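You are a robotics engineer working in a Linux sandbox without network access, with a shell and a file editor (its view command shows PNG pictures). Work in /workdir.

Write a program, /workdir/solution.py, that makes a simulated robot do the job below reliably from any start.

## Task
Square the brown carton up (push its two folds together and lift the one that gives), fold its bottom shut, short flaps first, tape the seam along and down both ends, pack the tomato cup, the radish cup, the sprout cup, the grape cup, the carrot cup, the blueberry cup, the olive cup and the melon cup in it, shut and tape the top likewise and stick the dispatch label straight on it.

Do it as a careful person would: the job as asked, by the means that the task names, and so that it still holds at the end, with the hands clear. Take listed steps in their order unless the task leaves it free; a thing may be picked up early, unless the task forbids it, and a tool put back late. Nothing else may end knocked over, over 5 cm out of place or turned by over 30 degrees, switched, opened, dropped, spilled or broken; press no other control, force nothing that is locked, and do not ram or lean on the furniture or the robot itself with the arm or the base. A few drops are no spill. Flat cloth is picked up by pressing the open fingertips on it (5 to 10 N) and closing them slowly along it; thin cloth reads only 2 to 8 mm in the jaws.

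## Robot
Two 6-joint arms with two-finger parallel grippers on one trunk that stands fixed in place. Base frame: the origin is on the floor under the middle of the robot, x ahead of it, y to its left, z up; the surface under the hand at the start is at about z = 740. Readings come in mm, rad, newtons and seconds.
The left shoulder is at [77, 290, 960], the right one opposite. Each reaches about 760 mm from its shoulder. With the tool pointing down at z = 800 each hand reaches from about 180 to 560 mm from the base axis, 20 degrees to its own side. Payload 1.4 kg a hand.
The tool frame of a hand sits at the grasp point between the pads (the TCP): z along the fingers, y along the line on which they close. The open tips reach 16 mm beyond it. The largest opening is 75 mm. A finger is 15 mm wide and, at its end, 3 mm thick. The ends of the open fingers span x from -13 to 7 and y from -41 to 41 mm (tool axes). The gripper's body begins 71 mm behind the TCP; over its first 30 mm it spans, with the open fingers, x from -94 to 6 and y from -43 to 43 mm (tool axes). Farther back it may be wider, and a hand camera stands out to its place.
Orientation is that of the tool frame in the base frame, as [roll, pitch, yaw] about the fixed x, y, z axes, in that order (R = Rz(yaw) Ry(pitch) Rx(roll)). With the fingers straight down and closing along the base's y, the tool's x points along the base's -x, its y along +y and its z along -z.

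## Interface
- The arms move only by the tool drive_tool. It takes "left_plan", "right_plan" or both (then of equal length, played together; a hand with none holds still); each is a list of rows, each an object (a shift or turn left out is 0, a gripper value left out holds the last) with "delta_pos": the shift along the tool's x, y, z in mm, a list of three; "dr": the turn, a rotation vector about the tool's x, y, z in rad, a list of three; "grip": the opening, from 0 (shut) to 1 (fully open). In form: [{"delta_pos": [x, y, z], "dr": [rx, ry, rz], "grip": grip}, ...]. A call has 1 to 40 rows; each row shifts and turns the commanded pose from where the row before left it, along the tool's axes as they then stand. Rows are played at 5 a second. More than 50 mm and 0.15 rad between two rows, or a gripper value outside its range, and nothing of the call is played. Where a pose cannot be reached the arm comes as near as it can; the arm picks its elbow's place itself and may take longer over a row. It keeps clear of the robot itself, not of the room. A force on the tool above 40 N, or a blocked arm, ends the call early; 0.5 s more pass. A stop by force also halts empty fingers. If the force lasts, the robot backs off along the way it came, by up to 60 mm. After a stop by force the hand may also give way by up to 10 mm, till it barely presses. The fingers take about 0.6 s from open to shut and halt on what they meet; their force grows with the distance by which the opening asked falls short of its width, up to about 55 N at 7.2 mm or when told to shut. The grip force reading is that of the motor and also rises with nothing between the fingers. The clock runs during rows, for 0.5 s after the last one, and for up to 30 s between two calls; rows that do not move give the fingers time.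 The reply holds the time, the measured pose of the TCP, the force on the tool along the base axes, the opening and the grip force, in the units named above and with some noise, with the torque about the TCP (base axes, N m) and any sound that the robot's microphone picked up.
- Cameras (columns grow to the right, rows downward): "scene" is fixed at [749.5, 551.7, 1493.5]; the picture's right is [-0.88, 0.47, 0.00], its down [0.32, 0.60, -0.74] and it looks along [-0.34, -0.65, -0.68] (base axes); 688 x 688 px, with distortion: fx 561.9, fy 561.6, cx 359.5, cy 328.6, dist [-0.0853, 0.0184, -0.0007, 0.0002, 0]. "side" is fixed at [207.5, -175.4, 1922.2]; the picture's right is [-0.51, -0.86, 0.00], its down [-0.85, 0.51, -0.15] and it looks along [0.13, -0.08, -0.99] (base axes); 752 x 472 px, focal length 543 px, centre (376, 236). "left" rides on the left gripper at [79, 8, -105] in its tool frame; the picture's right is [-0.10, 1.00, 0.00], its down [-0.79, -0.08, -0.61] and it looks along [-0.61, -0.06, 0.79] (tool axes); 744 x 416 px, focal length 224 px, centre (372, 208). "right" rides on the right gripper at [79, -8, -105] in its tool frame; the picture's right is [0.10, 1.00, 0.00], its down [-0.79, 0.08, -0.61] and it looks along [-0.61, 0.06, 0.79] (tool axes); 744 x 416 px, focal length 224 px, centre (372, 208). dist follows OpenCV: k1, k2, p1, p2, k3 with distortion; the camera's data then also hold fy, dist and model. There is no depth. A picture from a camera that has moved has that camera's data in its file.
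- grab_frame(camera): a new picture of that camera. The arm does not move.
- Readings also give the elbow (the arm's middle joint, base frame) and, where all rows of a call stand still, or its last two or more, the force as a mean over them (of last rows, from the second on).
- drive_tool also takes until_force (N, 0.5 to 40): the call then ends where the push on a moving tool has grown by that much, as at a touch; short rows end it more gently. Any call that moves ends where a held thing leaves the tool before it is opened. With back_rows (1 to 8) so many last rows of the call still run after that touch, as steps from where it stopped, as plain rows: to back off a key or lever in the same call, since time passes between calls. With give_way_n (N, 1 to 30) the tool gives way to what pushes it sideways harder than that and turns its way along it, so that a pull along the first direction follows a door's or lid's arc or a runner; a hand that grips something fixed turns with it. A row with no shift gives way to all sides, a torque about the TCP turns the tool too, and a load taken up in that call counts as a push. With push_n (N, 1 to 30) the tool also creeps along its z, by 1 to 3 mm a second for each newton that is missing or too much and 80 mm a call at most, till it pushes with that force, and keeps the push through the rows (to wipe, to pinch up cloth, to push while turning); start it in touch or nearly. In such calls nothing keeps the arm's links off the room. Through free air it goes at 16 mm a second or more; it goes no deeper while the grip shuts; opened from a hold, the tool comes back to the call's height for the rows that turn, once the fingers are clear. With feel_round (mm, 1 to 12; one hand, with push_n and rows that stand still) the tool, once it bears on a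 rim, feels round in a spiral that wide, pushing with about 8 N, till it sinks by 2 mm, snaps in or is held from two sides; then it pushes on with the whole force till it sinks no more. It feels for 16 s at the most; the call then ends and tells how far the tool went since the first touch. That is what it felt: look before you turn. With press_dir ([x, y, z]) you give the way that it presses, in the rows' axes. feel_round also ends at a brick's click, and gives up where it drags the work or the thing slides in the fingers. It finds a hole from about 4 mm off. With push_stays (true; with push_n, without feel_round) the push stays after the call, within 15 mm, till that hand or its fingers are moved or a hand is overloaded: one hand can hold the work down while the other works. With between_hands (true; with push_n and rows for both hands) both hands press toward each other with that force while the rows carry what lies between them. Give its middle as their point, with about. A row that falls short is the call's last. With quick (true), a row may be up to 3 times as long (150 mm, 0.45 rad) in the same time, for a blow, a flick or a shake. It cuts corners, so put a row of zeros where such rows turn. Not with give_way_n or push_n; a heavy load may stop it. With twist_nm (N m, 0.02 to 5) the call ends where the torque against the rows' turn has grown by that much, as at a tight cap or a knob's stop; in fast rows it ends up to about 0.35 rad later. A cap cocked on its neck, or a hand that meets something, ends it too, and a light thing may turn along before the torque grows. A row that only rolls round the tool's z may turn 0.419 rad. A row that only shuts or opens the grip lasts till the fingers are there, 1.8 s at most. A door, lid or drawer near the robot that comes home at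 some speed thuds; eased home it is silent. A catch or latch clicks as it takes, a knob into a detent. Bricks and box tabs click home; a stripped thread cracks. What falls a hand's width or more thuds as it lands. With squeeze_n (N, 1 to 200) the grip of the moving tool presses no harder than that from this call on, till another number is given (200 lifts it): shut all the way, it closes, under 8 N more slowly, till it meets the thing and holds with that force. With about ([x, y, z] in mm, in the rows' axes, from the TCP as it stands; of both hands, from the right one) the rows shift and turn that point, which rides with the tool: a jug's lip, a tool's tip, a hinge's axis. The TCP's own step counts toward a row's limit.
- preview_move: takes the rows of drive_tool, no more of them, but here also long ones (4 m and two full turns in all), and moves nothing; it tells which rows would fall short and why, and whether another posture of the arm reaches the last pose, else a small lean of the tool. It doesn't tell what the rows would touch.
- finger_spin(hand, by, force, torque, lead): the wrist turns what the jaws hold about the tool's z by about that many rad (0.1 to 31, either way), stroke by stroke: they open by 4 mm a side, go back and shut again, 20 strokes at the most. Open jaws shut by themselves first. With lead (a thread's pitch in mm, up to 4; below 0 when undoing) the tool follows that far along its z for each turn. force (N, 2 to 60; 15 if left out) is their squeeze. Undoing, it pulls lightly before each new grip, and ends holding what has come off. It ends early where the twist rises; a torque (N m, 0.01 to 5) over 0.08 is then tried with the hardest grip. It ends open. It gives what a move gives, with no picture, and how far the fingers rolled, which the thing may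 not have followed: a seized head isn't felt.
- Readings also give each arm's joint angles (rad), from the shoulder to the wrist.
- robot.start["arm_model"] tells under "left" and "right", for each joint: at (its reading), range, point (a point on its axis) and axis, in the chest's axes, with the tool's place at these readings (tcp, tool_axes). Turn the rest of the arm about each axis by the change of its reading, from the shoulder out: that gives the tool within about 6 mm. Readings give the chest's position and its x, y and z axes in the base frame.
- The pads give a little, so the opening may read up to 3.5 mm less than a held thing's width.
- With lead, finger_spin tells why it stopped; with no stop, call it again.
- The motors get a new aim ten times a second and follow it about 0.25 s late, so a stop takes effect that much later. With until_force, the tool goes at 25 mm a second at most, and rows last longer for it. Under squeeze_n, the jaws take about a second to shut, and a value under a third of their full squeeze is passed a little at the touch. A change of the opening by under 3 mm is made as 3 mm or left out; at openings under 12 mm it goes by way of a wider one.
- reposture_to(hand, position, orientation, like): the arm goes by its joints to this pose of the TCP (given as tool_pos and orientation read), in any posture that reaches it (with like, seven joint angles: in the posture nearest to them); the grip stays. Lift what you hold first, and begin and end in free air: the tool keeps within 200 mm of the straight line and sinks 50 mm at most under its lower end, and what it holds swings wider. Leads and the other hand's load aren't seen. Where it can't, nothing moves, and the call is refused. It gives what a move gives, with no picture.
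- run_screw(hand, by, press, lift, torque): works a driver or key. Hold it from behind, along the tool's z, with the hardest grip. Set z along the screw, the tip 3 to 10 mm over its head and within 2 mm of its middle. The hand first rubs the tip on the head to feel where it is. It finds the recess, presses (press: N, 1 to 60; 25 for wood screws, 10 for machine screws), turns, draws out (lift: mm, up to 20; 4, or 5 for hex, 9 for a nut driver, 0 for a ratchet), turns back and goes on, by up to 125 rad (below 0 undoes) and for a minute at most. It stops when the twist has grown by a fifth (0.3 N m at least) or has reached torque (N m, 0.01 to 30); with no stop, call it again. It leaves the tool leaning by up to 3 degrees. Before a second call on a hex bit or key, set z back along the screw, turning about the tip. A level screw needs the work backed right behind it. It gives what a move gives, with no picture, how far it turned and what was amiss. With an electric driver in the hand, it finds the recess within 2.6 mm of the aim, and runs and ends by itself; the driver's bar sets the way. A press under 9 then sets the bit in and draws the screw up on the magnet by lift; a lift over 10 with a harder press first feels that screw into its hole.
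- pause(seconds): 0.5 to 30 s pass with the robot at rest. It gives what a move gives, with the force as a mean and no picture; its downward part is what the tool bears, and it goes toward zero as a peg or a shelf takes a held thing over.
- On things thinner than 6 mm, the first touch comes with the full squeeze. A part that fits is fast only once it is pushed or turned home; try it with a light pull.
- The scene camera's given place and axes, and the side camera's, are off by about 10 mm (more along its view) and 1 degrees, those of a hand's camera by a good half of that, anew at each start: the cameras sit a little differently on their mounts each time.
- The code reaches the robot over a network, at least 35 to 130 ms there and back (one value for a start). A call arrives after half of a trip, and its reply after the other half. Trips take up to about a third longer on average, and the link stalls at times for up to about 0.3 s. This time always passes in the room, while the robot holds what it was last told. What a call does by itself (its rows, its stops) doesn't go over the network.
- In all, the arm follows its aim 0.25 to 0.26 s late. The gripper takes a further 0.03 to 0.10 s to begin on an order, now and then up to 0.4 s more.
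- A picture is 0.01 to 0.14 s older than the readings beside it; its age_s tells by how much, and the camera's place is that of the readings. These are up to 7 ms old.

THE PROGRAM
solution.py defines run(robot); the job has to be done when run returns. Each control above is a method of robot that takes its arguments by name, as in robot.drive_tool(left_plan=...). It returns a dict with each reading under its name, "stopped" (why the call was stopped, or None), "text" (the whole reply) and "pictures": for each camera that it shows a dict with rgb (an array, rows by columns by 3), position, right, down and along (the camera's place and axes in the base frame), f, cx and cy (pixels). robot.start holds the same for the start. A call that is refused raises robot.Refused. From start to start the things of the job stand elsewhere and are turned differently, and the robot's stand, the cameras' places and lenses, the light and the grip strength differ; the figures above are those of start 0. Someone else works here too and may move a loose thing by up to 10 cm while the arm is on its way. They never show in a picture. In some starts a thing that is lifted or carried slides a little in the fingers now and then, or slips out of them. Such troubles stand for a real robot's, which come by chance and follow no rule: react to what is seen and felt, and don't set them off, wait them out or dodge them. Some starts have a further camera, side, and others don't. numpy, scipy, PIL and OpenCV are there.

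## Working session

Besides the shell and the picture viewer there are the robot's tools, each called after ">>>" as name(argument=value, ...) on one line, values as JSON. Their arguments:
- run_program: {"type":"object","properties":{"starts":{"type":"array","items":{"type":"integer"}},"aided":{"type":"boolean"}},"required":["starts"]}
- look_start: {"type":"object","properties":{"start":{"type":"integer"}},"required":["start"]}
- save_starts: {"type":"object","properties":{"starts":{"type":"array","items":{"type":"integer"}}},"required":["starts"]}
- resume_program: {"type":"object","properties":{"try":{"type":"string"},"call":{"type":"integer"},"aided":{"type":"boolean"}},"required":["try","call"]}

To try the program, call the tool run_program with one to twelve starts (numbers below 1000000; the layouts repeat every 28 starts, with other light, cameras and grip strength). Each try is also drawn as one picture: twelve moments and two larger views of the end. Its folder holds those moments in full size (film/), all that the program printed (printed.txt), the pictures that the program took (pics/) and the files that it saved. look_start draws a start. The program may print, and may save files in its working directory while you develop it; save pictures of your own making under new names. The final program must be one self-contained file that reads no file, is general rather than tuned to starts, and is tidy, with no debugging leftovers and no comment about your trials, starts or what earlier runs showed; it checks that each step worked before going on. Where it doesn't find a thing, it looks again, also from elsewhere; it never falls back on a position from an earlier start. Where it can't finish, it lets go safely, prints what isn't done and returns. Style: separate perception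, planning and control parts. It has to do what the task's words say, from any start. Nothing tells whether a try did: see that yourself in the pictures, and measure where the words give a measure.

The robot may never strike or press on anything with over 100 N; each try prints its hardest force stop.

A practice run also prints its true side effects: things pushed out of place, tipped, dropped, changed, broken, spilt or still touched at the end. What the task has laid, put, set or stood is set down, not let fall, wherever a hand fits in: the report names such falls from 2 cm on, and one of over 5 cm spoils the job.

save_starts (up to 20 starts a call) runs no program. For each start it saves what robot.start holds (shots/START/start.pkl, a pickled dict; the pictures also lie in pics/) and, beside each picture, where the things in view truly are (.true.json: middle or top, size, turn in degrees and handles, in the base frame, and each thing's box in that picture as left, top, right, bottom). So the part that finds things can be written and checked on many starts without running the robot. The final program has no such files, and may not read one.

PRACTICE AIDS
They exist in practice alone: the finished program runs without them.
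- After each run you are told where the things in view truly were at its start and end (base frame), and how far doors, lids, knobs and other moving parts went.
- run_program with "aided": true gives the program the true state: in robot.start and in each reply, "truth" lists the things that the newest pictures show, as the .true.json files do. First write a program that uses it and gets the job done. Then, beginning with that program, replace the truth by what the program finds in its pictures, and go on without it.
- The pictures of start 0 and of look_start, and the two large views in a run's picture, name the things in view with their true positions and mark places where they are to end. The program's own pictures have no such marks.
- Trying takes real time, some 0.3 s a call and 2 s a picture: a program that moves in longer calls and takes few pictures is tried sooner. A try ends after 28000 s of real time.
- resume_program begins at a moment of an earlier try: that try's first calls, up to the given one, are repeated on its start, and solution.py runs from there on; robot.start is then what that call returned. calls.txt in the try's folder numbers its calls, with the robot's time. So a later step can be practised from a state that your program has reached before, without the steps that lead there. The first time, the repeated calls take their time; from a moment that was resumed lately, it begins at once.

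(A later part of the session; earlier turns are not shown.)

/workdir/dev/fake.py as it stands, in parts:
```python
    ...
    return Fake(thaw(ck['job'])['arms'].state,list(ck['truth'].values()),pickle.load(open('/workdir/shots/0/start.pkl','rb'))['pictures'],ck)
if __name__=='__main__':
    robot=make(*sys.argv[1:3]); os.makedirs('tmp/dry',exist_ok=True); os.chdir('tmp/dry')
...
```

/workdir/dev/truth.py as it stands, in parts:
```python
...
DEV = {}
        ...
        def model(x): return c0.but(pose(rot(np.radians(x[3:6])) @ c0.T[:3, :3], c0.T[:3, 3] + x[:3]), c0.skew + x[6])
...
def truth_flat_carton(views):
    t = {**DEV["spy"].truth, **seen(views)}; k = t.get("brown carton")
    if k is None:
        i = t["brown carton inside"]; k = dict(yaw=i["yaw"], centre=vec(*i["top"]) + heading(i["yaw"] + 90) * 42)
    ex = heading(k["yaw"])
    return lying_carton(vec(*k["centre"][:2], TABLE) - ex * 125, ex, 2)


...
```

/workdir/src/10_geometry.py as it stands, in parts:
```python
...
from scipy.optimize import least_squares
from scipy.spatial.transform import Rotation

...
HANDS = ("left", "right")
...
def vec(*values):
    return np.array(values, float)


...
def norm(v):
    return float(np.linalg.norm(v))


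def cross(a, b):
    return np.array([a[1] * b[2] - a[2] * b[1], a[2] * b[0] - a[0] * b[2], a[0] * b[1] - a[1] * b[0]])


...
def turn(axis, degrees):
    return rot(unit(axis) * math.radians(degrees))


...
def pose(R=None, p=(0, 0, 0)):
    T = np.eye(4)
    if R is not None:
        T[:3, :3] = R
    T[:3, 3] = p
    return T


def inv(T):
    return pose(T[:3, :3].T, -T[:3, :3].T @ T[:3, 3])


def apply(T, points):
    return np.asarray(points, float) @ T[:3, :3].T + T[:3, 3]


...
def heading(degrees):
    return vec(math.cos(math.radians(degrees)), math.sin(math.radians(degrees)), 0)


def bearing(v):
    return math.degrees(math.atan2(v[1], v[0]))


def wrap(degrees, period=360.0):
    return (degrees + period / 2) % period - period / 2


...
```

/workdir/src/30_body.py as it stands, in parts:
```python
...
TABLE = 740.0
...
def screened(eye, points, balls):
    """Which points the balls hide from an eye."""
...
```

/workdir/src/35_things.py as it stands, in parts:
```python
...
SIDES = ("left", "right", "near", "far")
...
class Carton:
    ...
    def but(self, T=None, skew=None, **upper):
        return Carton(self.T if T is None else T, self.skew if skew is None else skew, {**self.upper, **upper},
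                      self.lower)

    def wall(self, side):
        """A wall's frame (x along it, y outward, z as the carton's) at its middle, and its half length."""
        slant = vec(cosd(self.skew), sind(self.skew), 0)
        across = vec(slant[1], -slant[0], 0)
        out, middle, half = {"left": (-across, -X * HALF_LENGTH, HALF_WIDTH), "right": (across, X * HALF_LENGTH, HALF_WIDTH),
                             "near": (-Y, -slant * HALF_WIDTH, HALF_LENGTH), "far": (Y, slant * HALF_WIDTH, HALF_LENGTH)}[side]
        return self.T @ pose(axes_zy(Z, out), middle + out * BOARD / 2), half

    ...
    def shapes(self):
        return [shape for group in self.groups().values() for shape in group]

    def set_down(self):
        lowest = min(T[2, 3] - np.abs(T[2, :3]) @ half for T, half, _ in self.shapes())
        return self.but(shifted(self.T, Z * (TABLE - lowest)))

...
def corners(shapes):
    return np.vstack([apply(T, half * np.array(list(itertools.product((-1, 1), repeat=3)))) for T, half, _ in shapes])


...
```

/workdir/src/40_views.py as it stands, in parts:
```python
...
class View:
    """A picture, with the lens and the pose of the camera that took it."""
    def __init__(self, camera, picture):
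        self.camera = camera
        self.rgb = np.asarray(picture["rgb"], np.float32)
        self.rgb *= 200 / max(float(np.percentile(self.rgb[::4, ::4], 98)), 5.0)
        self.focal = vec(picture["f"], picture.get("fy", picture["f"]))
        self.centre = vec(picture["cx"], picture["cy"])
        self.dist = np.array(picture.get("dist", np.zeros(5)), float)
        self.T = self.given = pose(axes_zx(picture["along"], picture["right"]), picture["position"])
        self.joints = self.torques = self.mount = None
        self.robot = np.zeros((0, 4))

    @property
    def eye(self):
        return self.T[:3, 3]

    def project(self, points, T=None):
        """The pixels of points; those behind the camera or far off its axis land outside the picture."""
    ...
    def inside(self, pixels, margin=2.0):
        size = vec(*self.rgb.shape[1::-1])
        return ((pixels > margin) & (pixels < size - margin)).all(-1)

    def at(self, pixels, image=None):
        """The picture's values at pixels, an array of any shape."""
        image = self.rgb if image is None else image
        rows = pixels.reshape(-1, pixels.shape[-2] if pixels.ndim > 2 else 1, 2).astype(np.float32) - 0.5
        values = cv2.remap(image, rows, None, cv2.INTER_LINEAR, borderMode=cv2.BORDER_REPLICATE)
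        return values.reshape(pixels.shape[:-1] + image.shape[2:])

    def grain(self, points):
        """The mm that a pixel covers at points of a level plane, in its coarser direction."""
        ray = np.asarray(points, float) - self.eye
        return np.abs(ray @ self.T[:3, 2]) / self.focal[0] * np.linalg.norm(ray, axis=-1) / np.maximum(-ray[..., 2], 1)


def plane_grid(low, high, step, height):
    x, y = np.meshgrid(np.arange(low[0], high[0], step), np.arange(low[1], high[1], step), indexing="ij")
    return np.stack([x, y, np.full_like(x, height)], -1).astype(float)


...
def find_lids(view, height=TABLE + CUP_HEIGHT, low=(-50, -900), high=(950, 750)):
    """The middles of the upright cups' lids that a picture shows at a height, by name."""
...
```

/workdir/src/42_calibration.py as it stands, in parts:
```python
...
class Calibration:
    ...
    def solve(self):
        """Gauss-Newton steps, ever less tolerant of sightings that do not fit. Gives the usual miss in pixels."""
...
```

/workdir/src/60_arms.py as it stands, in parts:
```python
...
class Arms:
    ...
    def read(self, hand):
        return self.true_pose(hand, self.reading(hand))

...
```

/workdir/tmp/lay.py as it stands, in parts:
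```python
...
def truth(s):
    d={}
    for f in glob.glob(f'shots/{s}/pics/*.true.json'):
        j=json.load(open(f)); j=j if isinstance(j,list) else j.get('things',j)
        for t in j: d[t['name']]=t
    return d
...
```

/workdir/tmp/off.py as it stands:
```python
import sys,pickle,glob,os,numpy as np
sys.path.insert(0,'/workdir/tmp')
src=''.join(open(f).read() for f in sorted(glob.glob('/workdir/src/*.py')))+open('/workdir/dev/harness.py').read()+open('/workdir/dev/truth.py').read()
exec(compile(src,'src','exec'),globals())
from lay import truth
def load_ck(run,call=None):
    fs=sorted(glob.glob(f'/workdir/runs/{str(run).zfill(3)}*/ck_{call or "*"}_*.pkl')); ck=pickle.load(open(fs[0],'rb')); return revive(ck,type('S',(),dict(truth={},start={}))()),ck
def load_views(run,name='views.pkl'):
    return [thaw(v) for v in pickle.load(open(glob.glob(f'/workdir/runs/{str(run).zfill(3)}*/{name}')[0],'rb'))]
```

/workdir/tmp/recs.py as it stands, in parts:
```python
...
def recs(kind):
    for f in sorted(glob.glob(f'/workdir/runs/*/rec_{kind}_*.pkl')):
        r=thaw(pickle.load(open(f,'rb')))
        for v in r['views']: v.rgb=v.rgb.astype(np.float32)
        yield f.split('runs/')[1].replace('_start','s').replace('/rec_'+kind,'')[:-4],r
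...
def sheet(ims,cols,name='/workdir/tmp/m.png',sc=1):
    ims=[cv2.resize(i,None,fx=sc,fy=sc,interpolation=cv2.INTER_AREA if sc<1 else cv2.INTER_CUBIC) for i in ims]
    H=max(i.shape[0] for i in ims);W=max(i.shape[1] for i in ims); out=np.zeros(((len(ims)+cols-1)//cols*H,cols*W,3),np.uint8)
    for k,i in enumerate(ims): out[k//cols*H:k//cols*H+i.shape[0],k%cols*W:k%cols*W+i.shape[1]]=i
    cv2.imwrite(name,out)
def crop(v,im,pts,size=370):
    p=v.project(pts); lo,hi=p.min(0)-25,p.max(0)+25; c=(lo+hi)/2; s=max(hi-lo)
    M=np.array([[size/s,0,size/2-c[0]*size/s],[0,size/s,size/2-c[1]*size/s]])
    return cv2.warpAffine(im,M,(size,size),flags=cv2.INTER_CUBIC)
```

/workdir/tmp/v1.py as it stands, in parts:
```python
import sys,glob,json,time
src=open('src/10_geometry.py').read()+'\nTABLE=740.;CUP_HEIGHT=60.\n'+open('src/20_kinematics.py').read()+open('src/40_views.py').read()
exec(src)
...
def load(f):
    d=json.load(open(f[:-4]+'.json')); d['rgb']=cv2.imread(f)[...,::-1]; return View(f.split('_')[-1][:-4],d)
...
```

View /workdir/tmp/m.png

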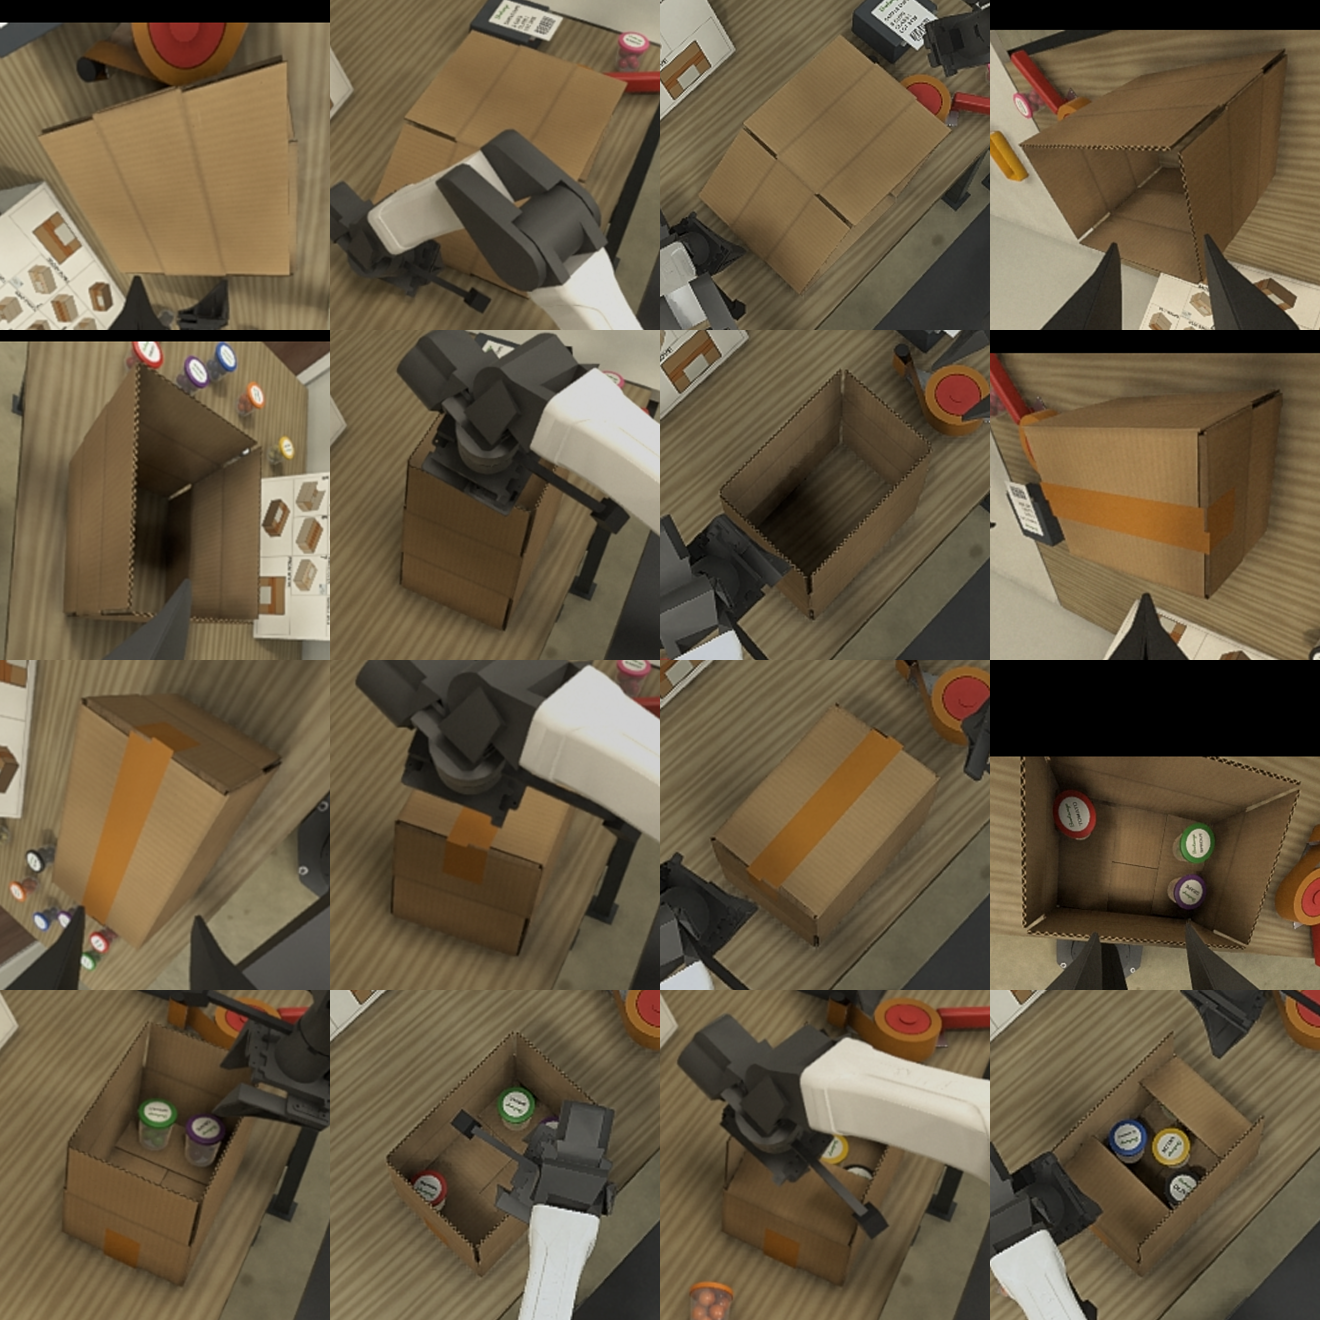

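```bash
cd /workdir && cat > tmp/a.py <<'E'
exec(open('/workdir/tmp/recs.py').read())
R=dict(recs('carton')); ims=[]
for n in ['075s11_145','080s11_272','093s6_143']:
    r=R[n]
    for v in r['views']:
        s=cv2.GaussianBlur(v.rgb,(0,0),0.8); red=np.log((s[...,0]+3)/(s[...,1]+3))
        im=cv2.applyColorMap(np.clip((red+0.05)/0.55*255,0,255).astype(np.uint8),cv2.COLORMAP_TURBO)
        ims.append(crop(v,im,corners(r['truth'].shapes()),260))
sheet(ims,4)
# statistics over the shots
for s in range(0,32):
    st=pickle.load(open(f'/workdir/shots/{s}/start.pkl','rb')); DEV['spy']=type('S',(),dict(truth=truth(s)))(); c=truth_flat_carton([]); out=[]
    for cam in st['pictures']:
        v=View(cam,st['pictures'][cam]); lids=find_lids(v)
        W=c.wall('far')[0]; P=apply(W,[[x,2,z] for x in range(-100,101,20) for z in range(-100,101,20)]); px=v.project(P); ok=v.inside(px)
        Q=np.array([p+heading(a)*50-Z*60 for p in lids.values() for a in range(0,360,30)]).reshape(-1,3); qx=v.project(Q); qx=qx[v.inside(qx)]
        if ok.sum()<30 or len(qx)<10 or cam in HANDS: continue
        f=lambda px:np.median(np.log((v.at(px)[:,0]+3)/(v.at(px)[:,1]+3)))
        w=v.at(v.project(np.array([p+heading(a)*15 for p in lids.values() for a in range(0,360,30)]))); w=w[w.min(1)>np.median(w.min(1))].mean(0)
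        out.append('%s w%.2f t%.2f c%.2f'%(cam[:2],np.log(w[0]/w[1]),f(qx)-np.log(w[0]/w[1]),f(px[ok])-np.log(w[0]/w[1])))
    if s%3==0: print(s,out)
E
python3 tmp/a.py
```

```text
0 ['sc w-0.05 t0.10 c0.21', 'si w-0.03 t0.11 c0.02']
3 ['sc w-0.02 t0.12 c0.22', 'si w0.01 t0.12 c0.21']
6 ['sc w-0.03 t0.13 c0.22', 'si w-0.00 t0.11 c0.07']
9 ['sc w-0.01 t0.12 c0.22', 'si w-0.00 t0.12 c0.01']
12 ['sc w0.03 t0.14 c0.22', 'si w0.01 t0.12 c0.19']
15 ['sc w-0.01 t0.11 c0.21', 'si w0.00 t0.10 c0.08']
18 ['sc w-0.02 t0.10 c0.21', 'si w0.00 t0.09 c0.20']
21 ['sc w0.02 t0.13 c0.22', 'si w0.06 t0.20 c0.30']
24 ['sc w-0.02 t0.10 c0.19', 'si w0.01 t0.08 c0.18']
27 ['sc w0.00 t0.11 c0.21', 'si w0.02 t0.11 c0.02']
30 ['sc w0.01 t0.11 c0.22', 'si w-0.01 t0.11 c0.01']
```

View /workdir/tmp/m.png

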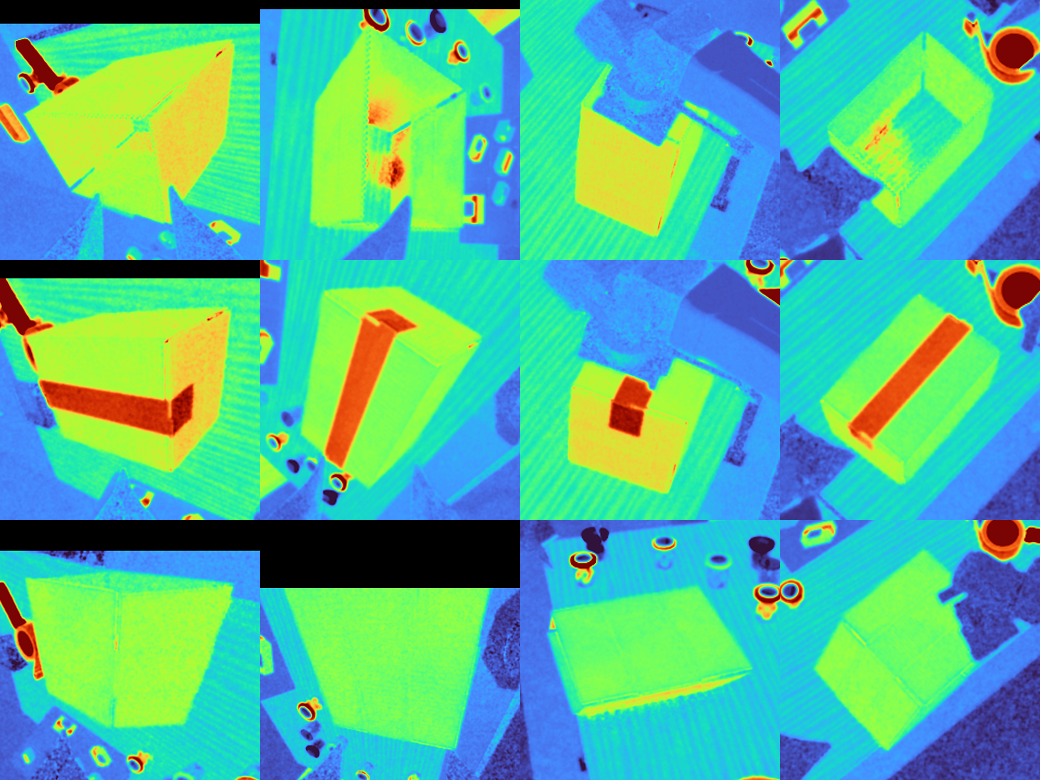

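```bash
cd /workdir && cat src/60_arms.py && cat > tmp/a.py <<'E'
exec(open('/workdir/tmp/recs.py').read())
ims=[]
for n,r in recs('survey'):
    t=r['truth']; cups=np.array([k['centre'] for m,k in t.items() if m.endswith(' cup')]); out={}
    print(n,{m:(k.get('centre'),k.get('size'),k.get('yaw'),k.get('tilt')) for m,k in t.items() if 'carton' not in m and 'cup' not in m and any(w in m for w in ('leaf','gun','label','table','instr'))})
    for v in r['views']:
        Q=np.array([p+heading(a)*50-Z*30 for p in cups for a in range(0,360,30)]); qx=v.project(Q); qx=qx[v.inside(qx)&~screened(v.eye,Q,v.robot)]
        if len(qx)>20: c=v.at(qx); out.setdefault(v.camera,[]).append(round(float(np.median(np.log((c[:,0]+3)/(c[:,1]+3)))*100)))
    print(out)
    g=plane_grid((-100,-900),(1100,900),3.0,TABLE+5); S=[]
    for v in r['views']:
        px=v.project(g); ok=v.inside(px)&~screened(v.eye,g,v.robot)&(v.grain(g)<6); c=v.at(px); c[~ok]=np.nan; S.append(c)
    import warnings; warnings.simplefilter('ignore')
    m=np.nan_to_num(np.nanmedian(S,0))[::-1,::-1,::-1]; ims.append(np.clip(m*1.3,0,255).astype(np.uint8))
sheet(ims,2)
E
python3 tmp/a.py; python3 - <<'E'
import sys; sys.path.insert(0,'/workdir/tmp')
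from lay import truth
for s in range(28):
    t=truth(s); print(s,[(n,k['centre'],k['yaw']) for n,k in t.items() if 'leaf' in n or 'gun' in n],end='; ')
E
```

```text
# ================================================================= control

def between(start, poses, step, swing):
    """Evenly spaced poses from the start through the given ones."""
    out = []
    for goal in poses:
        far, angle = gap(start, goal)
        count = max(1, math.ceil(far / step - 1e-6), math.ceil(angle / swing - 1e-6))
        out += [blend(start, goal, (k + 1) / count) for k in range(count)]
        start = goal
    return out


class Arms:
    """Both arms and the cameras. All poses that go in and out are true ones, in the base frame."""

    def __init__(self, robot, world):
        self.robot, self.world, self.state = robot, world, robot.start
        self.nominal = {hand: Kinematics(robot.start, hand) for hand in HANDS}
        self.calibration = Calibration(self.nominal)
        self.command = {hand: self.reading(hand) for hand in HANDS}
        self.aim, self.heard = {}, ""
        self.load = dict.fromkeys(HANDS, NO_LOAD)
        self.recalibrated()

    @property
    def kin(self):
        return self.calibration.kin

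    def recalibrated(self):
        self.aim = {hand: self.true_pose(hand, self.command[hand]) for hand in HANDS}

    def reading(self, hand):
        R = Rotation.from_euler("xyz", self.state[hand + "_orientation"]).as_matrix()
        return pose(R, self.state[hand + "_tool_pos"])

    def motor_angles(self, hand, reading):
        q, rough = self.nominal[hand].inverse(reading), np.array(self.state[hand + "_joint angles"])[Kinematics.USED]
        return rough if q is None or norm(q - rough) > 2.5 else q

    def load_on(self, hand, q):
        """The torques that the held thing's weight puts on the joints."""
        kin, load = self.nominal[hand], self.load[hand]
        return kin.torques(q, -Z * load.weight, apply(kin.forward(q), load.centre)) if load.weight else np.zeros(6)

    def sag(self, hand, q):
        return self.kin[hand].flex * (self.nominal[hand].weight_on(q) + self.load_on(hand, q))

    def bent_joints(self, hand, reading):
        q = self.motor_angles(hand, reading)
        return q + self.sag(hand, q)

    def true_pose(self, hand, reading):
        return self.kin[hand].forward(self.bent_joints(hand, reading))

    def to_command(self, hand, T):
        q = self.kin[hand].inverse(T)
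        if q is None:
            return self.command[hand] @ inv(self.aim[hand]) @ T
        return self.nominal[hand].forward(q - self.sag(hand, q) - self.load_on(hand, q) / Kinematics.STIFFNESS)

    def joints(self, hand):
        return self.bent_joints(hand, self.reading(hand))

    def read(self, hand):
        return self.true_pose(hand, self.reading(hand))

    def force(self, hand):
        return np.array(self.state[hand + "_ft_force"], float)

    def opening(self, hand):
        return float(self.state[hand + "_opening"])

    def tool_balls(self, hand, opening=None):
        return np.vstack([hand_balls(hand, self.opening(hand) if opening is None else opening), self.load[hand].balls])

    def balls(self, hand):
        return arm_balls(self.kin[hand], self.joints(hand), self.tool_balls(hand))

    def room(self, hand):
        """All that this hand has to keep clear of, with the other arm where it is now."""
        return Room(self.world.groups(), self.balls(OTHER[hand]))

    def look(self, camera):
        """A new picture, or None where the robot lacks that camera."""
        if camera not in self.robot.start["pictures"]:
            return None
        reply = self.robot.grab_frame(camera=camera)
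        self.state = {**self.state, **reply}
        view = View(camera, reply["pictures"][camera])
        if camera in HANDS:
            view.joints = self.motor_angles(camera, self.reading(camera))
            view.torques = self.nominal[camera].weight_on(view.joints) + self.load_on(camera, view.joints)
            view.mount = inv(self.reading(camera)) @ view.given
        view.T = self.calibration.camera_pose(view)
        balls = np.vstack([self.balls(hand) for hand in HANDS])
        view.robot = balls[np.linalg.norm(balls[:, :3] - view.eye, axis=1) > 50]
        return view

    def pause(self, seconds):
        self.state = {**self.state, **self.robot.pause(seconds=seconds)}

    def rows_to(self, hand, T):
        command = self.to_command(hand, T)
        step = inv(self.command[hand]) @ command
        far, angle = gap(np.eye(4), step)
        step = blend(np.eye(4), step, min(1.0, 49 / max(far, 1), 0.148 / max(angle, 0.01)))
        self.aim[hand], self.command[hand] = T, self.command[hand] @ step
        return {"delta_pos": step[:3, 3].tolist(), "dr": rotvec_of(step[:3, :3]).tolist()}

    def play(self, paths, grips=None, **options):
        """Plays poses, one a row, for one hand or both. Gives None, or why the move ended early."""
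        count, self.heard = max(len(path) for path in paths.values()), ""
        for first in range(0, count, 40):
            plans = {}
            for hand, path in paths.items():
                rows = [self.rows_to(hand, path[min(k, len(path) - 1)]) for k in range(first, min(first + 40, count))]
                if grips and grips.get(hand) is not None:
                    rows[0]["grip"] = min(1.0, max(0.0, grips[hand] / FULL_OPENING))
                plans[hand + "_plan"] = rows
            self.state = self.robot.drive_tool(**plans, **options)
            self.heard += " ".join(line for line in self.state["text"].split("\n") if line.startswith("heard"))
            why = self.state["stopped"] or ("out of reach" if "out of reach" in self.state["text"] else None)
            if why:
                self.resync(*paths)
                return why
        return None

    def resync(self, *hands):
        """After a stop, the robot's command is where its tool stands."""
        for hand in hands:
            self.command[hand], self.aim[hand] = self.reading(hand), self.read(hand)

    def move(self, hand, *poses, step=25.0, swing=0.11, grip=None, **options):
        return self.play({hand: between(self.aim[hand], poses, step, swing)}, {hand: grip}, **options)

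    def both(self, pairs, step=25.0, swing=0.11, grips=None, **options):
        """Moves both hands in step through pairs of poses (left, right)."""
        paths, last = {hand: [] for hand in HANDS}, [self.aim[hand] for hand in HANDS]
        for pair in pairs:
            count = max(len(between(a, [b], step, swing)) for a, b in zip(last, pair))
            for hand, a, b in zip(HANDS, last, pair):
                paths[hand] += [blend(a, b, (k + 1) / count) for k in range(count)]
            last = pair
        return self.play(paths, grips, **options)

    def grip(self, hand, opening, rows=1, **options):
        return self.play({hand: [self.aim[hand]] * rows}, {hand: opening}, **options)

    def let_go(self, hand, opening):
        self.load[hand] = NO_LOAD
        self.move(hand, self.aim[hand])
        self.grip(hand, opening, 2)

    def park(self, hand):
        """Takes an arm to its own side, out of the way of the other and of the cameras."""
        head = 75 * SIDE[hand]
        place = down(flat(self.kin[hand].base) + heading(head) * 270 + Z * 985, head, 12)
        if gap(self.aim[hand], place)[0] > 20:
            self.travel(hand, place)

    def settle(self, hand, goal, point=TIP, within=1.5, tries=3):
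        """Makes up for the arm's friction and sag, till a point of the free hand is where the goal has it."""
        for _ in range(tries):
            miss = apply(goal, point) - apply(self.read(hand), point)
            if norm(miss) < within or norm(miss) > 25:
                break
            self.move(hand, shifted(self.aim[hand], 0.85 * miss))

    def travel(self, hand, goal, grip=None, room=None, pace=1.0):
        """Goes to a pose by a clear way; the fingers go to the given opening (mm) meanwhile."""
        kin = self.kin[hand]
        target = kin.inverse(goal)
        if kin.margin(target) < 0:
            raise Trouble("a pose is out of the %s arm's reach" % hand)
        balls = self.tool_balls(hand, max(self.opening(hand), grip or 0))
        room = room or self.room(hand)
        if room.clearance(arm_balls(kin, target, balls)) < 0:
            raise Trouble("something is in the %s arm's way" % hand)
        for attempt in range(3):
            start = kin.inverse(self.aim[hand])
            start = self.joints(hand) if start is None else start
            way = PathPlanner(kin, room, balls, attempt).plan(start, target)
            if way is None:
                break
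            rows, last, before = [], self.aim[hand], self.aim[hand]
            for a, b in zip(way, way[1:]):
                for s in np.linspace(0, 1, 2 + int(np.abs(b - a).max() / 0.012))[1:]:
                    T = kin.forward(a + (b - a) * s)
                    far, angle = gap(last, T)
                    if far > 36 * pace or angle > 0.125:
                        rows.append(before)
                        last = before
                    before = T
            rows = [self.aim[hand]] + between(self.aim[hand], rows + [goal], 44, 0.14)
            why = self.play({hand: rows[1:]}, {hand: grip})
            misses = [far + 200 * angle for far, angle in (gap(self.read(hand), T) for T in rows)]
            if why is None and misses[-1] < 35:
                return
            self.resync(hand)
            at = int(np.argmin(misses))
            self.move(hand, *rows[max(0, at - 4):max(1, at)][::-1])
            room = room.plus(**{"hitch %d" % attempt: [drum(pose(None, rows[min(at + 1, len(rows) - 1)][:3, 3]), 5, 5)]})
        raise Trouble("no clear way for the %s arm" % hand)
093s0_048 {'dispatch label': ([388.0, -591.0, 815.0], [76.0, 114.0, 0.0], -86.0, 0), 'label feeder': ([414.0, -589.0, 777.0], [120.0, 118.0, 75.0], -86.0, 0), 'red tape gun': ([404.0, -441.0, 769.0], [307.0, 125.0, 58.0], 10.0, 0)}
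{'scene': [5], 'side': [7], 'left': [8, 8, 8, 8, 8, 8, 8, 8, 8], 'right': [2, 2, 4, 3, 3, 3, 2, 2, 2]}
093s3_030 {'dispatch label': ([767.0, 25.0, 815.0], [76.0, 114.0, 0.0], -45.0, 0), 'leaflet': ([667.0, 568.0, 873.0], [420.0, 193.0, 265.0], -45.0, 0), 'red tape gun': ([633.0, 80.0, 769.0], [307.0, 125.0, 58.0], 55.0, 0)}
{'scene': [10], 'side': [12], 'left': [5, 7, 5, 6, 5, 5, 6, 5, 6]}
093s6_049 {'dispatch label': ([518.0, -643.0, 815.0], [76.0, 114.0, 0.0], -85.0, 0), 'red tape gun': ([454.0, -491.0, 769.0], [307.0, 125.0, 58.0], 10.0, 0)}
{'scene': [10], 'side': [11], 'left': [11, 12, 12, 12, 11, 13, 12, 12, 11], 'right': [10, 10, 10, 10, 10, 11, 11, 11, 10, 11]}
0 []; 1 []; 2 []; 3 []; 4 []; 5 []; 6 []; 7 []; 8 [('red tape gun', [404.0, -341.0, 769.0], 10.0)]; 9 []; 10 []; 11 []; 12 []; 13 []; 14 []; 15 []; 16 []; 17 []; 18 []; 19 []; 20 []; 21 [('red tape gun', [454.0, -341.0, 769.0], 10.0)]; 22 []; 23 []; 24 []; 25 []; 26 [('red tape gun', [354.0, -391.0, 769.0], 10.0)]; 27 []; 
```

View /workdir/tmp/m.png

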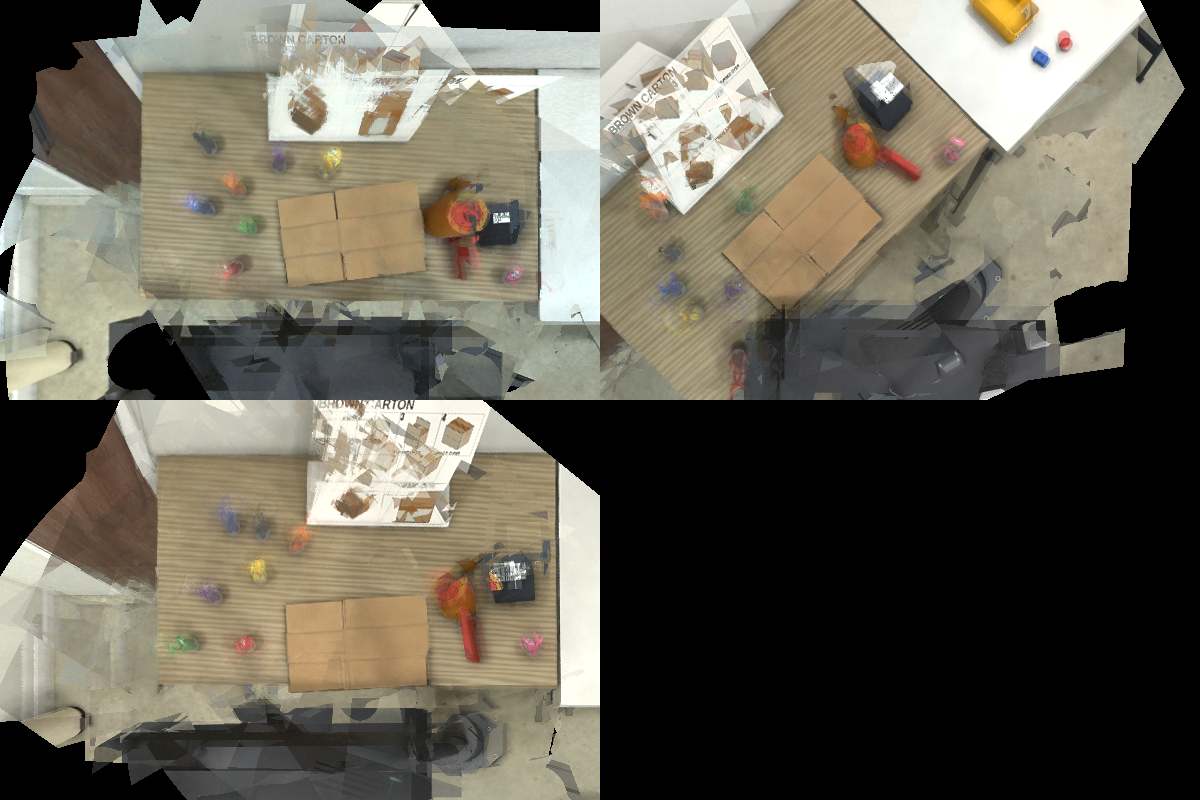

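```bash
cd /workdir && python3 - <<'E'
s=open('src/40_views.py').read()
s=s.replace('''        self.robot = np.zeros((0, 4))

    @property
    def eye(self):
        return self.T[:3, 3]
''','''        self.robot, self.tint, self.doubt = np.zeros((0, 4)), np.zeros(2), 2.0

    @property
    def eye(self):
        return self.T[:3, 3]

    def hues(self):
        """How much redder and how much bluer than the table each pixel is. Shade does not change these."""
        smooth = np.log(cv2.GaussianBlur(self.rgb, (0, 0), 0.7) + 3)
        return (smooth[..., ::2] - smooth[..., 1:2] - self.tint).astype(np.float32)

    def shows(self, points, margin=2.0):
        """Which points are in the picture and not behind the robot's arms."""
        return self.inside(self.project(points), margin) & ~screened(self.eye, points, self.robot)
''')
s=s.replace('''def plane_grid(''','''def ramp(value, low, high):
    return np.clip((value - low) / (high - low), 0, 1)


def plane_grid(''',1)
open('src/40_views.py','w').write(s)
open('src/44_outlines.py','w').write('''

# ------------------------------------------------------------- the materials

def cardboard(view):
    red = view.hues()[..., 0]
    return ramp(red, 0.015, 0.085) * ramp(red, 0.62, 0.5)


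def wood(view):
    red, blue = np.moveaxis(view.hues(), -1, 0)
    return ramp(red, -0.07, -0.03) * ramp(blue, 0.13, 0.07)


def red_plastic(view):
    red, blue = np.moveaxis(view.hues(), -1, 0)
    return ramp(red, 0.25, 0.75) * ramp(blue, -0.1, 0.1)


def brown_tape(view):
    red, blue = np.moveaxis(view.hues(), -1, 0)
    return ramp(red, 0.2, 0.28) * ramp(blue, -0.15, -0.25)


def white_paper(view):
    return ramp(view.rgb.min(2), 70, 130) * ramp(view.hues()[..., 1], 0.08, 0.2)


def dark_plastic(view):
    return ramp(view.rgb.max(2), 100, 65) * ramp(view.hues()[..., 1], 0.08, 0.2)


# ------------------------------------------------- fitting boxes to the pictures

def first_hits(eye, points, shapes):
    """For the rays from an eye through points: how far off the first box is, and the normal of that face."""
    axes, halves = np.array([T[:3, :3] for T, _, _ in shapes]), np.array([half for _, half, _ in shapes])[:, None]
    start = np.einsum("sj,sjk->sk", eye - np.array([T[:3, 3] for T, _, _ in shapes]), axes)[:, None]
    way = (points - eye) / np.linalg.norm(points - eye, axis=1, keepdims=True) @ axes + 1e-9
    near, far = (-np.sign(way) * halves - start) / way, (np.sign(way) * halves - start) / way
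    depths = np.where((near.max(2) < far.min(2)) & (near.max(2) > 0), near.max(2), 1e4)
    first = depths.argmin(0)
    return depths.min(0), axes[first, :, near[first, np.arange(len(points))].argmax(1)]


def edge_points(shapes):
    """Points along the longer edges of boxes, and the ways that the edges run there."""
    points, ways = [], []
    for T, half, _ in shapes:
        for axis in np.flatnonzero(half > 8):
            steps = np.linspace(-1, 1, 2 * max(2, int(half[axis] / 7)) + 1)[1::2]
            local = np.array([np.insert(corner, axis, 0) for corner in itertools.product((-1.0, 1.0), repeat=2)])
            points.append(apply(T, (local[:, None] + steps[:, None] * np.eye(3)[axis]).reshape(-1, 3) * half))
            ways.append(np.tile(T[:3, axis], (len(points[-1]), 1)))
    return np.vstack(points), np.vstack(ways)


class Outline:
    """The edges of some boxes that a picture shows, and how much it looks like an edge beside each of them."""

    def __init__(self, view, material):
        self.view = view
        self.images = np.dstack([material(view), np.log(view.rgb.sum(2) + 20)]).astype(np.float32)

    def trace(self, shapes, points, ways, offsets):
        """Gives the points that count, their outward normals, which are on the rim, and the looks at the offsets."""
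        view = self.view
        rays = points - view.eye
        distances, across = np.linalg.norm(rays, axis=1), np.cross(ways, rays)
        slants = np.linalg.norm(across, axis=1)
        keep = np.flatnonzero(view.shows(points, 4) & (slants > 0.3 * distances))
        keep = keep[first_hits(view.eye, points[keep], [(T, half - 0.4, r) for T, half, r in shapes])[0] > distances[keep] - 2]
        points, ways, across = points[keep], ways[keep], across[keep] / slants[keep, None]
        depths, normals = zip(*[first_hits(view.eye, points + across * off, shapes) for off in (-5, -0.8, 0.8, 5)])
        hit = np.array(depths) < 1e4
        ahead, behind = hit[1] & ~hit[2] & ~hit[3], hit[2] & ~hit[1] & ~hit[0]
        inner = hit[0] & hit[3] & ((np.abs((normals[0] * normals[3]).sum(1)) < 0.9) | (np.abs(depths[0] - depths[3]) > 40))
        across[behind] *= -1
        rim, counts = ahead | behind, ahead | behind | inner
        if not counts.any():
            return keep[counts], across[counts], rim[counts], np.zeros((0, len(offsets)))
        lines = points[counts, None] + across[counts, None] * offsets[:, None]
        pixels = [view.project(lines + ways[counts, None] * off) for off in (-4, -2, 0, 2, 4)]
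        profiles = np.mean([view.at(p, self.images) for p in pixels], axis=0)
        blur = max(1.5, 1.2 * np.median(distances[keep]) / view.focal[0])
        slopes = gaussian_filter1d(profiles, 0.6 * blur / (offsets[1] - offsets[0]), axis=1, order=1) * 2.5 * blur / (offsets[1] - offsets[0])
        stuff, light = np.clip(-slopes[..., 0], 0, 1), ramp(np.abs(slopes[..., 1]), 0.06, 0.6)
        looks = np.where(rim[counts, None], stuff * (0.7 + 0.3 * light) + 0.08 * light, 0.4 * light)
        return keep[counts], across[counts], rim[counts], looks * view.inside(pixels[2])


def fit_shapes(outlines, model, spread, reaches=(36, 20, 10, 7)):
    """Finds the parameters, near 0, with which a model's boxes match the pictures. Also gives the share of the rim
    that was found. Each picture may be a little off as a whole."""
    size = len(spread)
    spread = np.concatenate([spread] + [[outline.view.doubt] * 2 for outline in outlines])
    x = np.zeros(len(spread))
    for reach in reaches:
        shapes, offsets, before = model(x[:size]), np.linspace(-reach - 5, reach + 5, 61), x
        points, ways = edge_points(shapes)
        moves = np.array([edge_points(model(x[:size] + 0.1 * e))[0] - points for e in np.eye(size)]) / 0.1
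        J, rims, looks = [], [], []
        for k, outline in enumerate(outlines):
            keep, normals, rim, look = outline.trace(shapes, points, ways, offsets)
            rows = np.zeros((len(keep), len(x)))
            rows[:, :size] = np.einsum("pnk,nk->np", moves[:, keep], normals)
            rows[:, size + 2 * k:size + 2 * k + 2] = normals @ outline.view.T[:3, :2]
            J, rims, looks = J + [rows], rims + [rim], looks + [look]
        J, rims, looks = np.vstack(J), np.concatenate(rims), np.vstack(looks)
        base = J[:, :size] @ before[:size]
        for scale in np.geomspace(reach / 2, max(1.5, reach / 5), 8):
            near = np.exp(-0.5 * ((offsets - (J @ x - base)[:, None]) / scale) ** 2) * looks ** 2
            best = near.max(1)
            targets = base + near @ offsets / (near.sum(1) + 1e-9)
            weights = best / (best + 0.1) / max(4.0, scale) ** 2
            x = np.linalg.solve(J.T * weights @ J + np.diag(spread ** -2.0), J.T @ (weights * targets))
    found = (looks * (np.abs(offsets - (J @ x - base)[:, None]) < 3)).max(1, initial=0) > 0.25
    return x[:size], float((found & rims).sum() / (rims.sum() + 5))


def nudged(T, x):
    """A pose, shifted over the table by x[0] and x[1] and turned by x[2]."""
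    return pose(turn(Z, x[2]) @ T[:3, :3], T[:3, 3] + vec(x[0], x[1], 0))


def fit_carton(views, *beliefs):
    """The carton as the pictures show it, near the belief that fits best, and the share of its rim that was found."""
    outlines, fits = [Outline(view, cardboard) for view in views], []
    for belief in beliefs:
        def carton(x, belief=belief):
            return belief.but(nudged(belief.T, x), belief.skew + x[3]).set_down().but(
                **{side: belief.upper[side] + change for side, change in zip(SIDES, x[4:])})

        flaps = [12.0 if 10 < belief.upper[side] < 85 else 3.0 for side in SIDES]
        x, share = fit_shapes(outlines, lambda x: carton(x).shapes(), vec(25, 25, 6, 10 if belief.skew > 5 else 0.3, *flaps))
        fits.append((carton(x), share))
    return max(fits, key=lambda fit: fit[1])
''')
E
head -30 src/00* src/10_geometry.py | grep -n "import"; cat > tmp/fit.py <<'E'
exec(open('/workdir/tmp/recs.py').read())
import time
def tint(views,c):
    for v in views:
        v.tint=np.zeros(2); v.doubt=2.0 if v.camera in HANDS else 3.0
        g=plane_grid((290,-450),(650,400),12,TABLE).reshape(-1,3); g=g[v.shows(g)]; g=g[first_hits(v.eye,g,[(T,h+15,r) for T,h,r in c.shapes()])[0]>9e3]
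        if len(g)>30: v.tint=np.median(v.at(v.project(g),v.hues()),0)
        else: v.tint=vec(.1,-.33)
def err(c,t):
    d=inv(t.T)@c.T; a=max(norm(c.wall(s)[0][:3,3]-t.wall(s)[0][:3,3]) for s in SIDES)
    return 'd%s y%.1f s%.1f w%.1f f%s'%((c.T[:2,3]-t.T[:2,3]).round(1),wrap(bearing(c.T[:3,0])-bearing(t.T[:3,0])),c.skew-t.skew,a,[round(c.upper[s]-t.upper[s]) for s in SIDES])
if __name__=='__main__':
  last=None
  for n,r in recs('carton'):
    b,t=r['belief'],r['truth']; key=(round(t.T[2,3]),round(t.skew),len(r['views']),round(t.upper['left']/10),round(t.upper['far']/10))
    if key==last: continue
    last=key; tint(r['views'],t); t0=time.time(); c,q=fit_carton(r['views'],b)
    print(n,''.join(v.camera[:2] for v in r['views']),key[:2],err(c,t).replace(', ',' '),'q%.2f'%q,'%.1fs'%(time.time()-t0))
E
sed -i 's/^from scipy.spatial/from scipy.ndimage import gaussian_filter1d\nfrom scipy.spatial/' src/*.py; python3 tmp/fit.py
```

```text
7:import copy
8:import itertools
9:import math
11:import cv2
12:import numpy as np
13:from scipy.optimize import least_squares
14:from scipy.spatial.transform import Rotation
074s11_092 leriscsi (747, 2) d[ 0.1 -0.7] y-0.1 s-0.2 w0.9 f[0 1 1 1] q0.99 0.3s
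074s11_116 riscsi (803, 44) d[-0.5  1.6] y-0.3 s-0.6 w2.6 f[0 1 1 0] q0.93 0.2s
074s11_134 leriscsi (827, 81) d[ 1.3 -0.9] y-0.0 s-0.3 w1.9 f[1 1 2 0] q0.95 0.3s
075s11_090 leriscsi (747, 2) d[ 0.5 -1.8] y-0.4 s-0.2 w2.2 f[1 0 1 1] q0.98 0.3s
075s11_114 riscsi (800, 42) d[-0.6  1.6] y-0.6 s-0.6 w2.6 f[0 1 1 0] q0.92 0.2s
075s11_132 leriscsi (828, 93) d[ 0.9 -1.2] y-0.3 s-0.3 w2.0 f[1 1 1 0] q0.89 0.3s
075s11_145 leriscsi (874, 88) d[ 1.7 -1.8] y0.3 s-0.3 w2.9 f[0 1 -1 2] q0.89 0.3s
075s11_167 leriscsi (874, 92) d[ 2.1 -2.3] y-0.3 s0.1 w3.6 f[0 1 -1 2] q0.88 0.4s
076s11_193 riscsi (874, 92) d[-1.8  0.7] y-0.6 s-0.2 w3.1 f[0 0 0 0] q0.93 0.2s
080s11_272 leriscsi (874, 92) d[-0.2 -2.2] y-0.2 s-0.4 w3.0 f[0 0 -2 -1] q0.94 0.3s
082s11_301 leriscsi (828, 88) d[-0.  -2.1] y-0.4 s-0.8 w3.3 f[2 1 1 0] q0.90 0.3s
083s11_314 lescsi (790, 88) d[ 2.1 -2.1] y-0.3 s-0.4 w3.9 f[1 1 0 1] q0.95 0.3s
086s11_589 scsi (790, 88) d[ 1.6 -1. ] y-0.4 s-0.8 w3.1 f[1 1 -1 2] q0.93 0.2s
086s11_604 scsi (790, 88) d[ 1.7 -0.5] y0.0 s-0.1 w1.8 f[2 -2 -1 2] q0.96 0.2s
086s11_633 scsi (790, 88) d[ 1.2 -0.4] y-0.2 s-0.6 w2.1 f[7 -3 -1 0] q0.96 0.2s
087s11_589 scsi (790, 88) d[ 1.5 -0.8] y-0.4 s-0.6 w2.7 f[1 1 -1 2] q0.92 0.2s
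087s11_604 scsi (790, 88) d[ 1.5 -0.5] y-0.1 s-0.0 w1.7 f[2 -2 -1 1] q0.96 0.2s
088s11_589 scsi (790, 88) d[ 1.5 -0.8] y-0.4 s-0.6 w2.7 f[1 1 -1 2] q0.92 0.2s
088s11_604 scsi (790, 88) d[ 1.4 -0.5] y-0.3 s0.0 w2.1 f[2 -2 -1 1] q0.96 0.2s
088s11_647 scsi (790, 89) d[ 1.  -0.6] y-0.2 s-0.6 w2.1 f[3 1 0 0] q0.93 0.2s
089s11_589 scsi (790, 88) d[ 1.5 -0.8] y-0.4 s-0.6 w2.7 f[1 1 -1 2] q0.92 0.2s
089s11_613 scsi (790, 88) d[ 0.9 -0.2] y-0.3 s0.3 w1.4 f[3 -2 -1 1] q0.95 0.2s
089s11_643 scsi (790, 89) d[ 0.9 -0.4] y-0.3 s-1.3 w2.9 f[3 1 0 0] q0.94 0.2s
089s11_669 riscsi (790, 89) d[-1.   1.3] y-0.3 s0.0 w2.1 f[-3 0 0 0] q0.93 0.2s
091s11_782 scsi (790, 89) d[ 0.3 -1.1] y-0.1 s-0.6 w2.2 f[0 -2 0 -1] q0.91 0.2s
092s11_757 lescsi (790, 89) d[ 0.8 -3.6] y-0.1 s-0.3 w4.4 f[0 -2 -1 -1] q0.93 0.2s
093s6_099 leriscsi (747, 2) d[-0.9 -1.3] y-0.2 s0.1 w1.9 f[0 0 1 -1] q0.99 0.3s
093s6_123 riscsi (804, 45) d[-1.  -1.7] y-0.0 s0.8 w2.6 f[0 1 1 0] q0.97 0.2s
093s6_143 leriscsi (805, 46) d[ 0.2 -1. ] y0.0 s0.8 w2.1 f[0 1 3 0] q0.95 0.3shead: cannot open 'src/00*' for reading: No such file or directory
```

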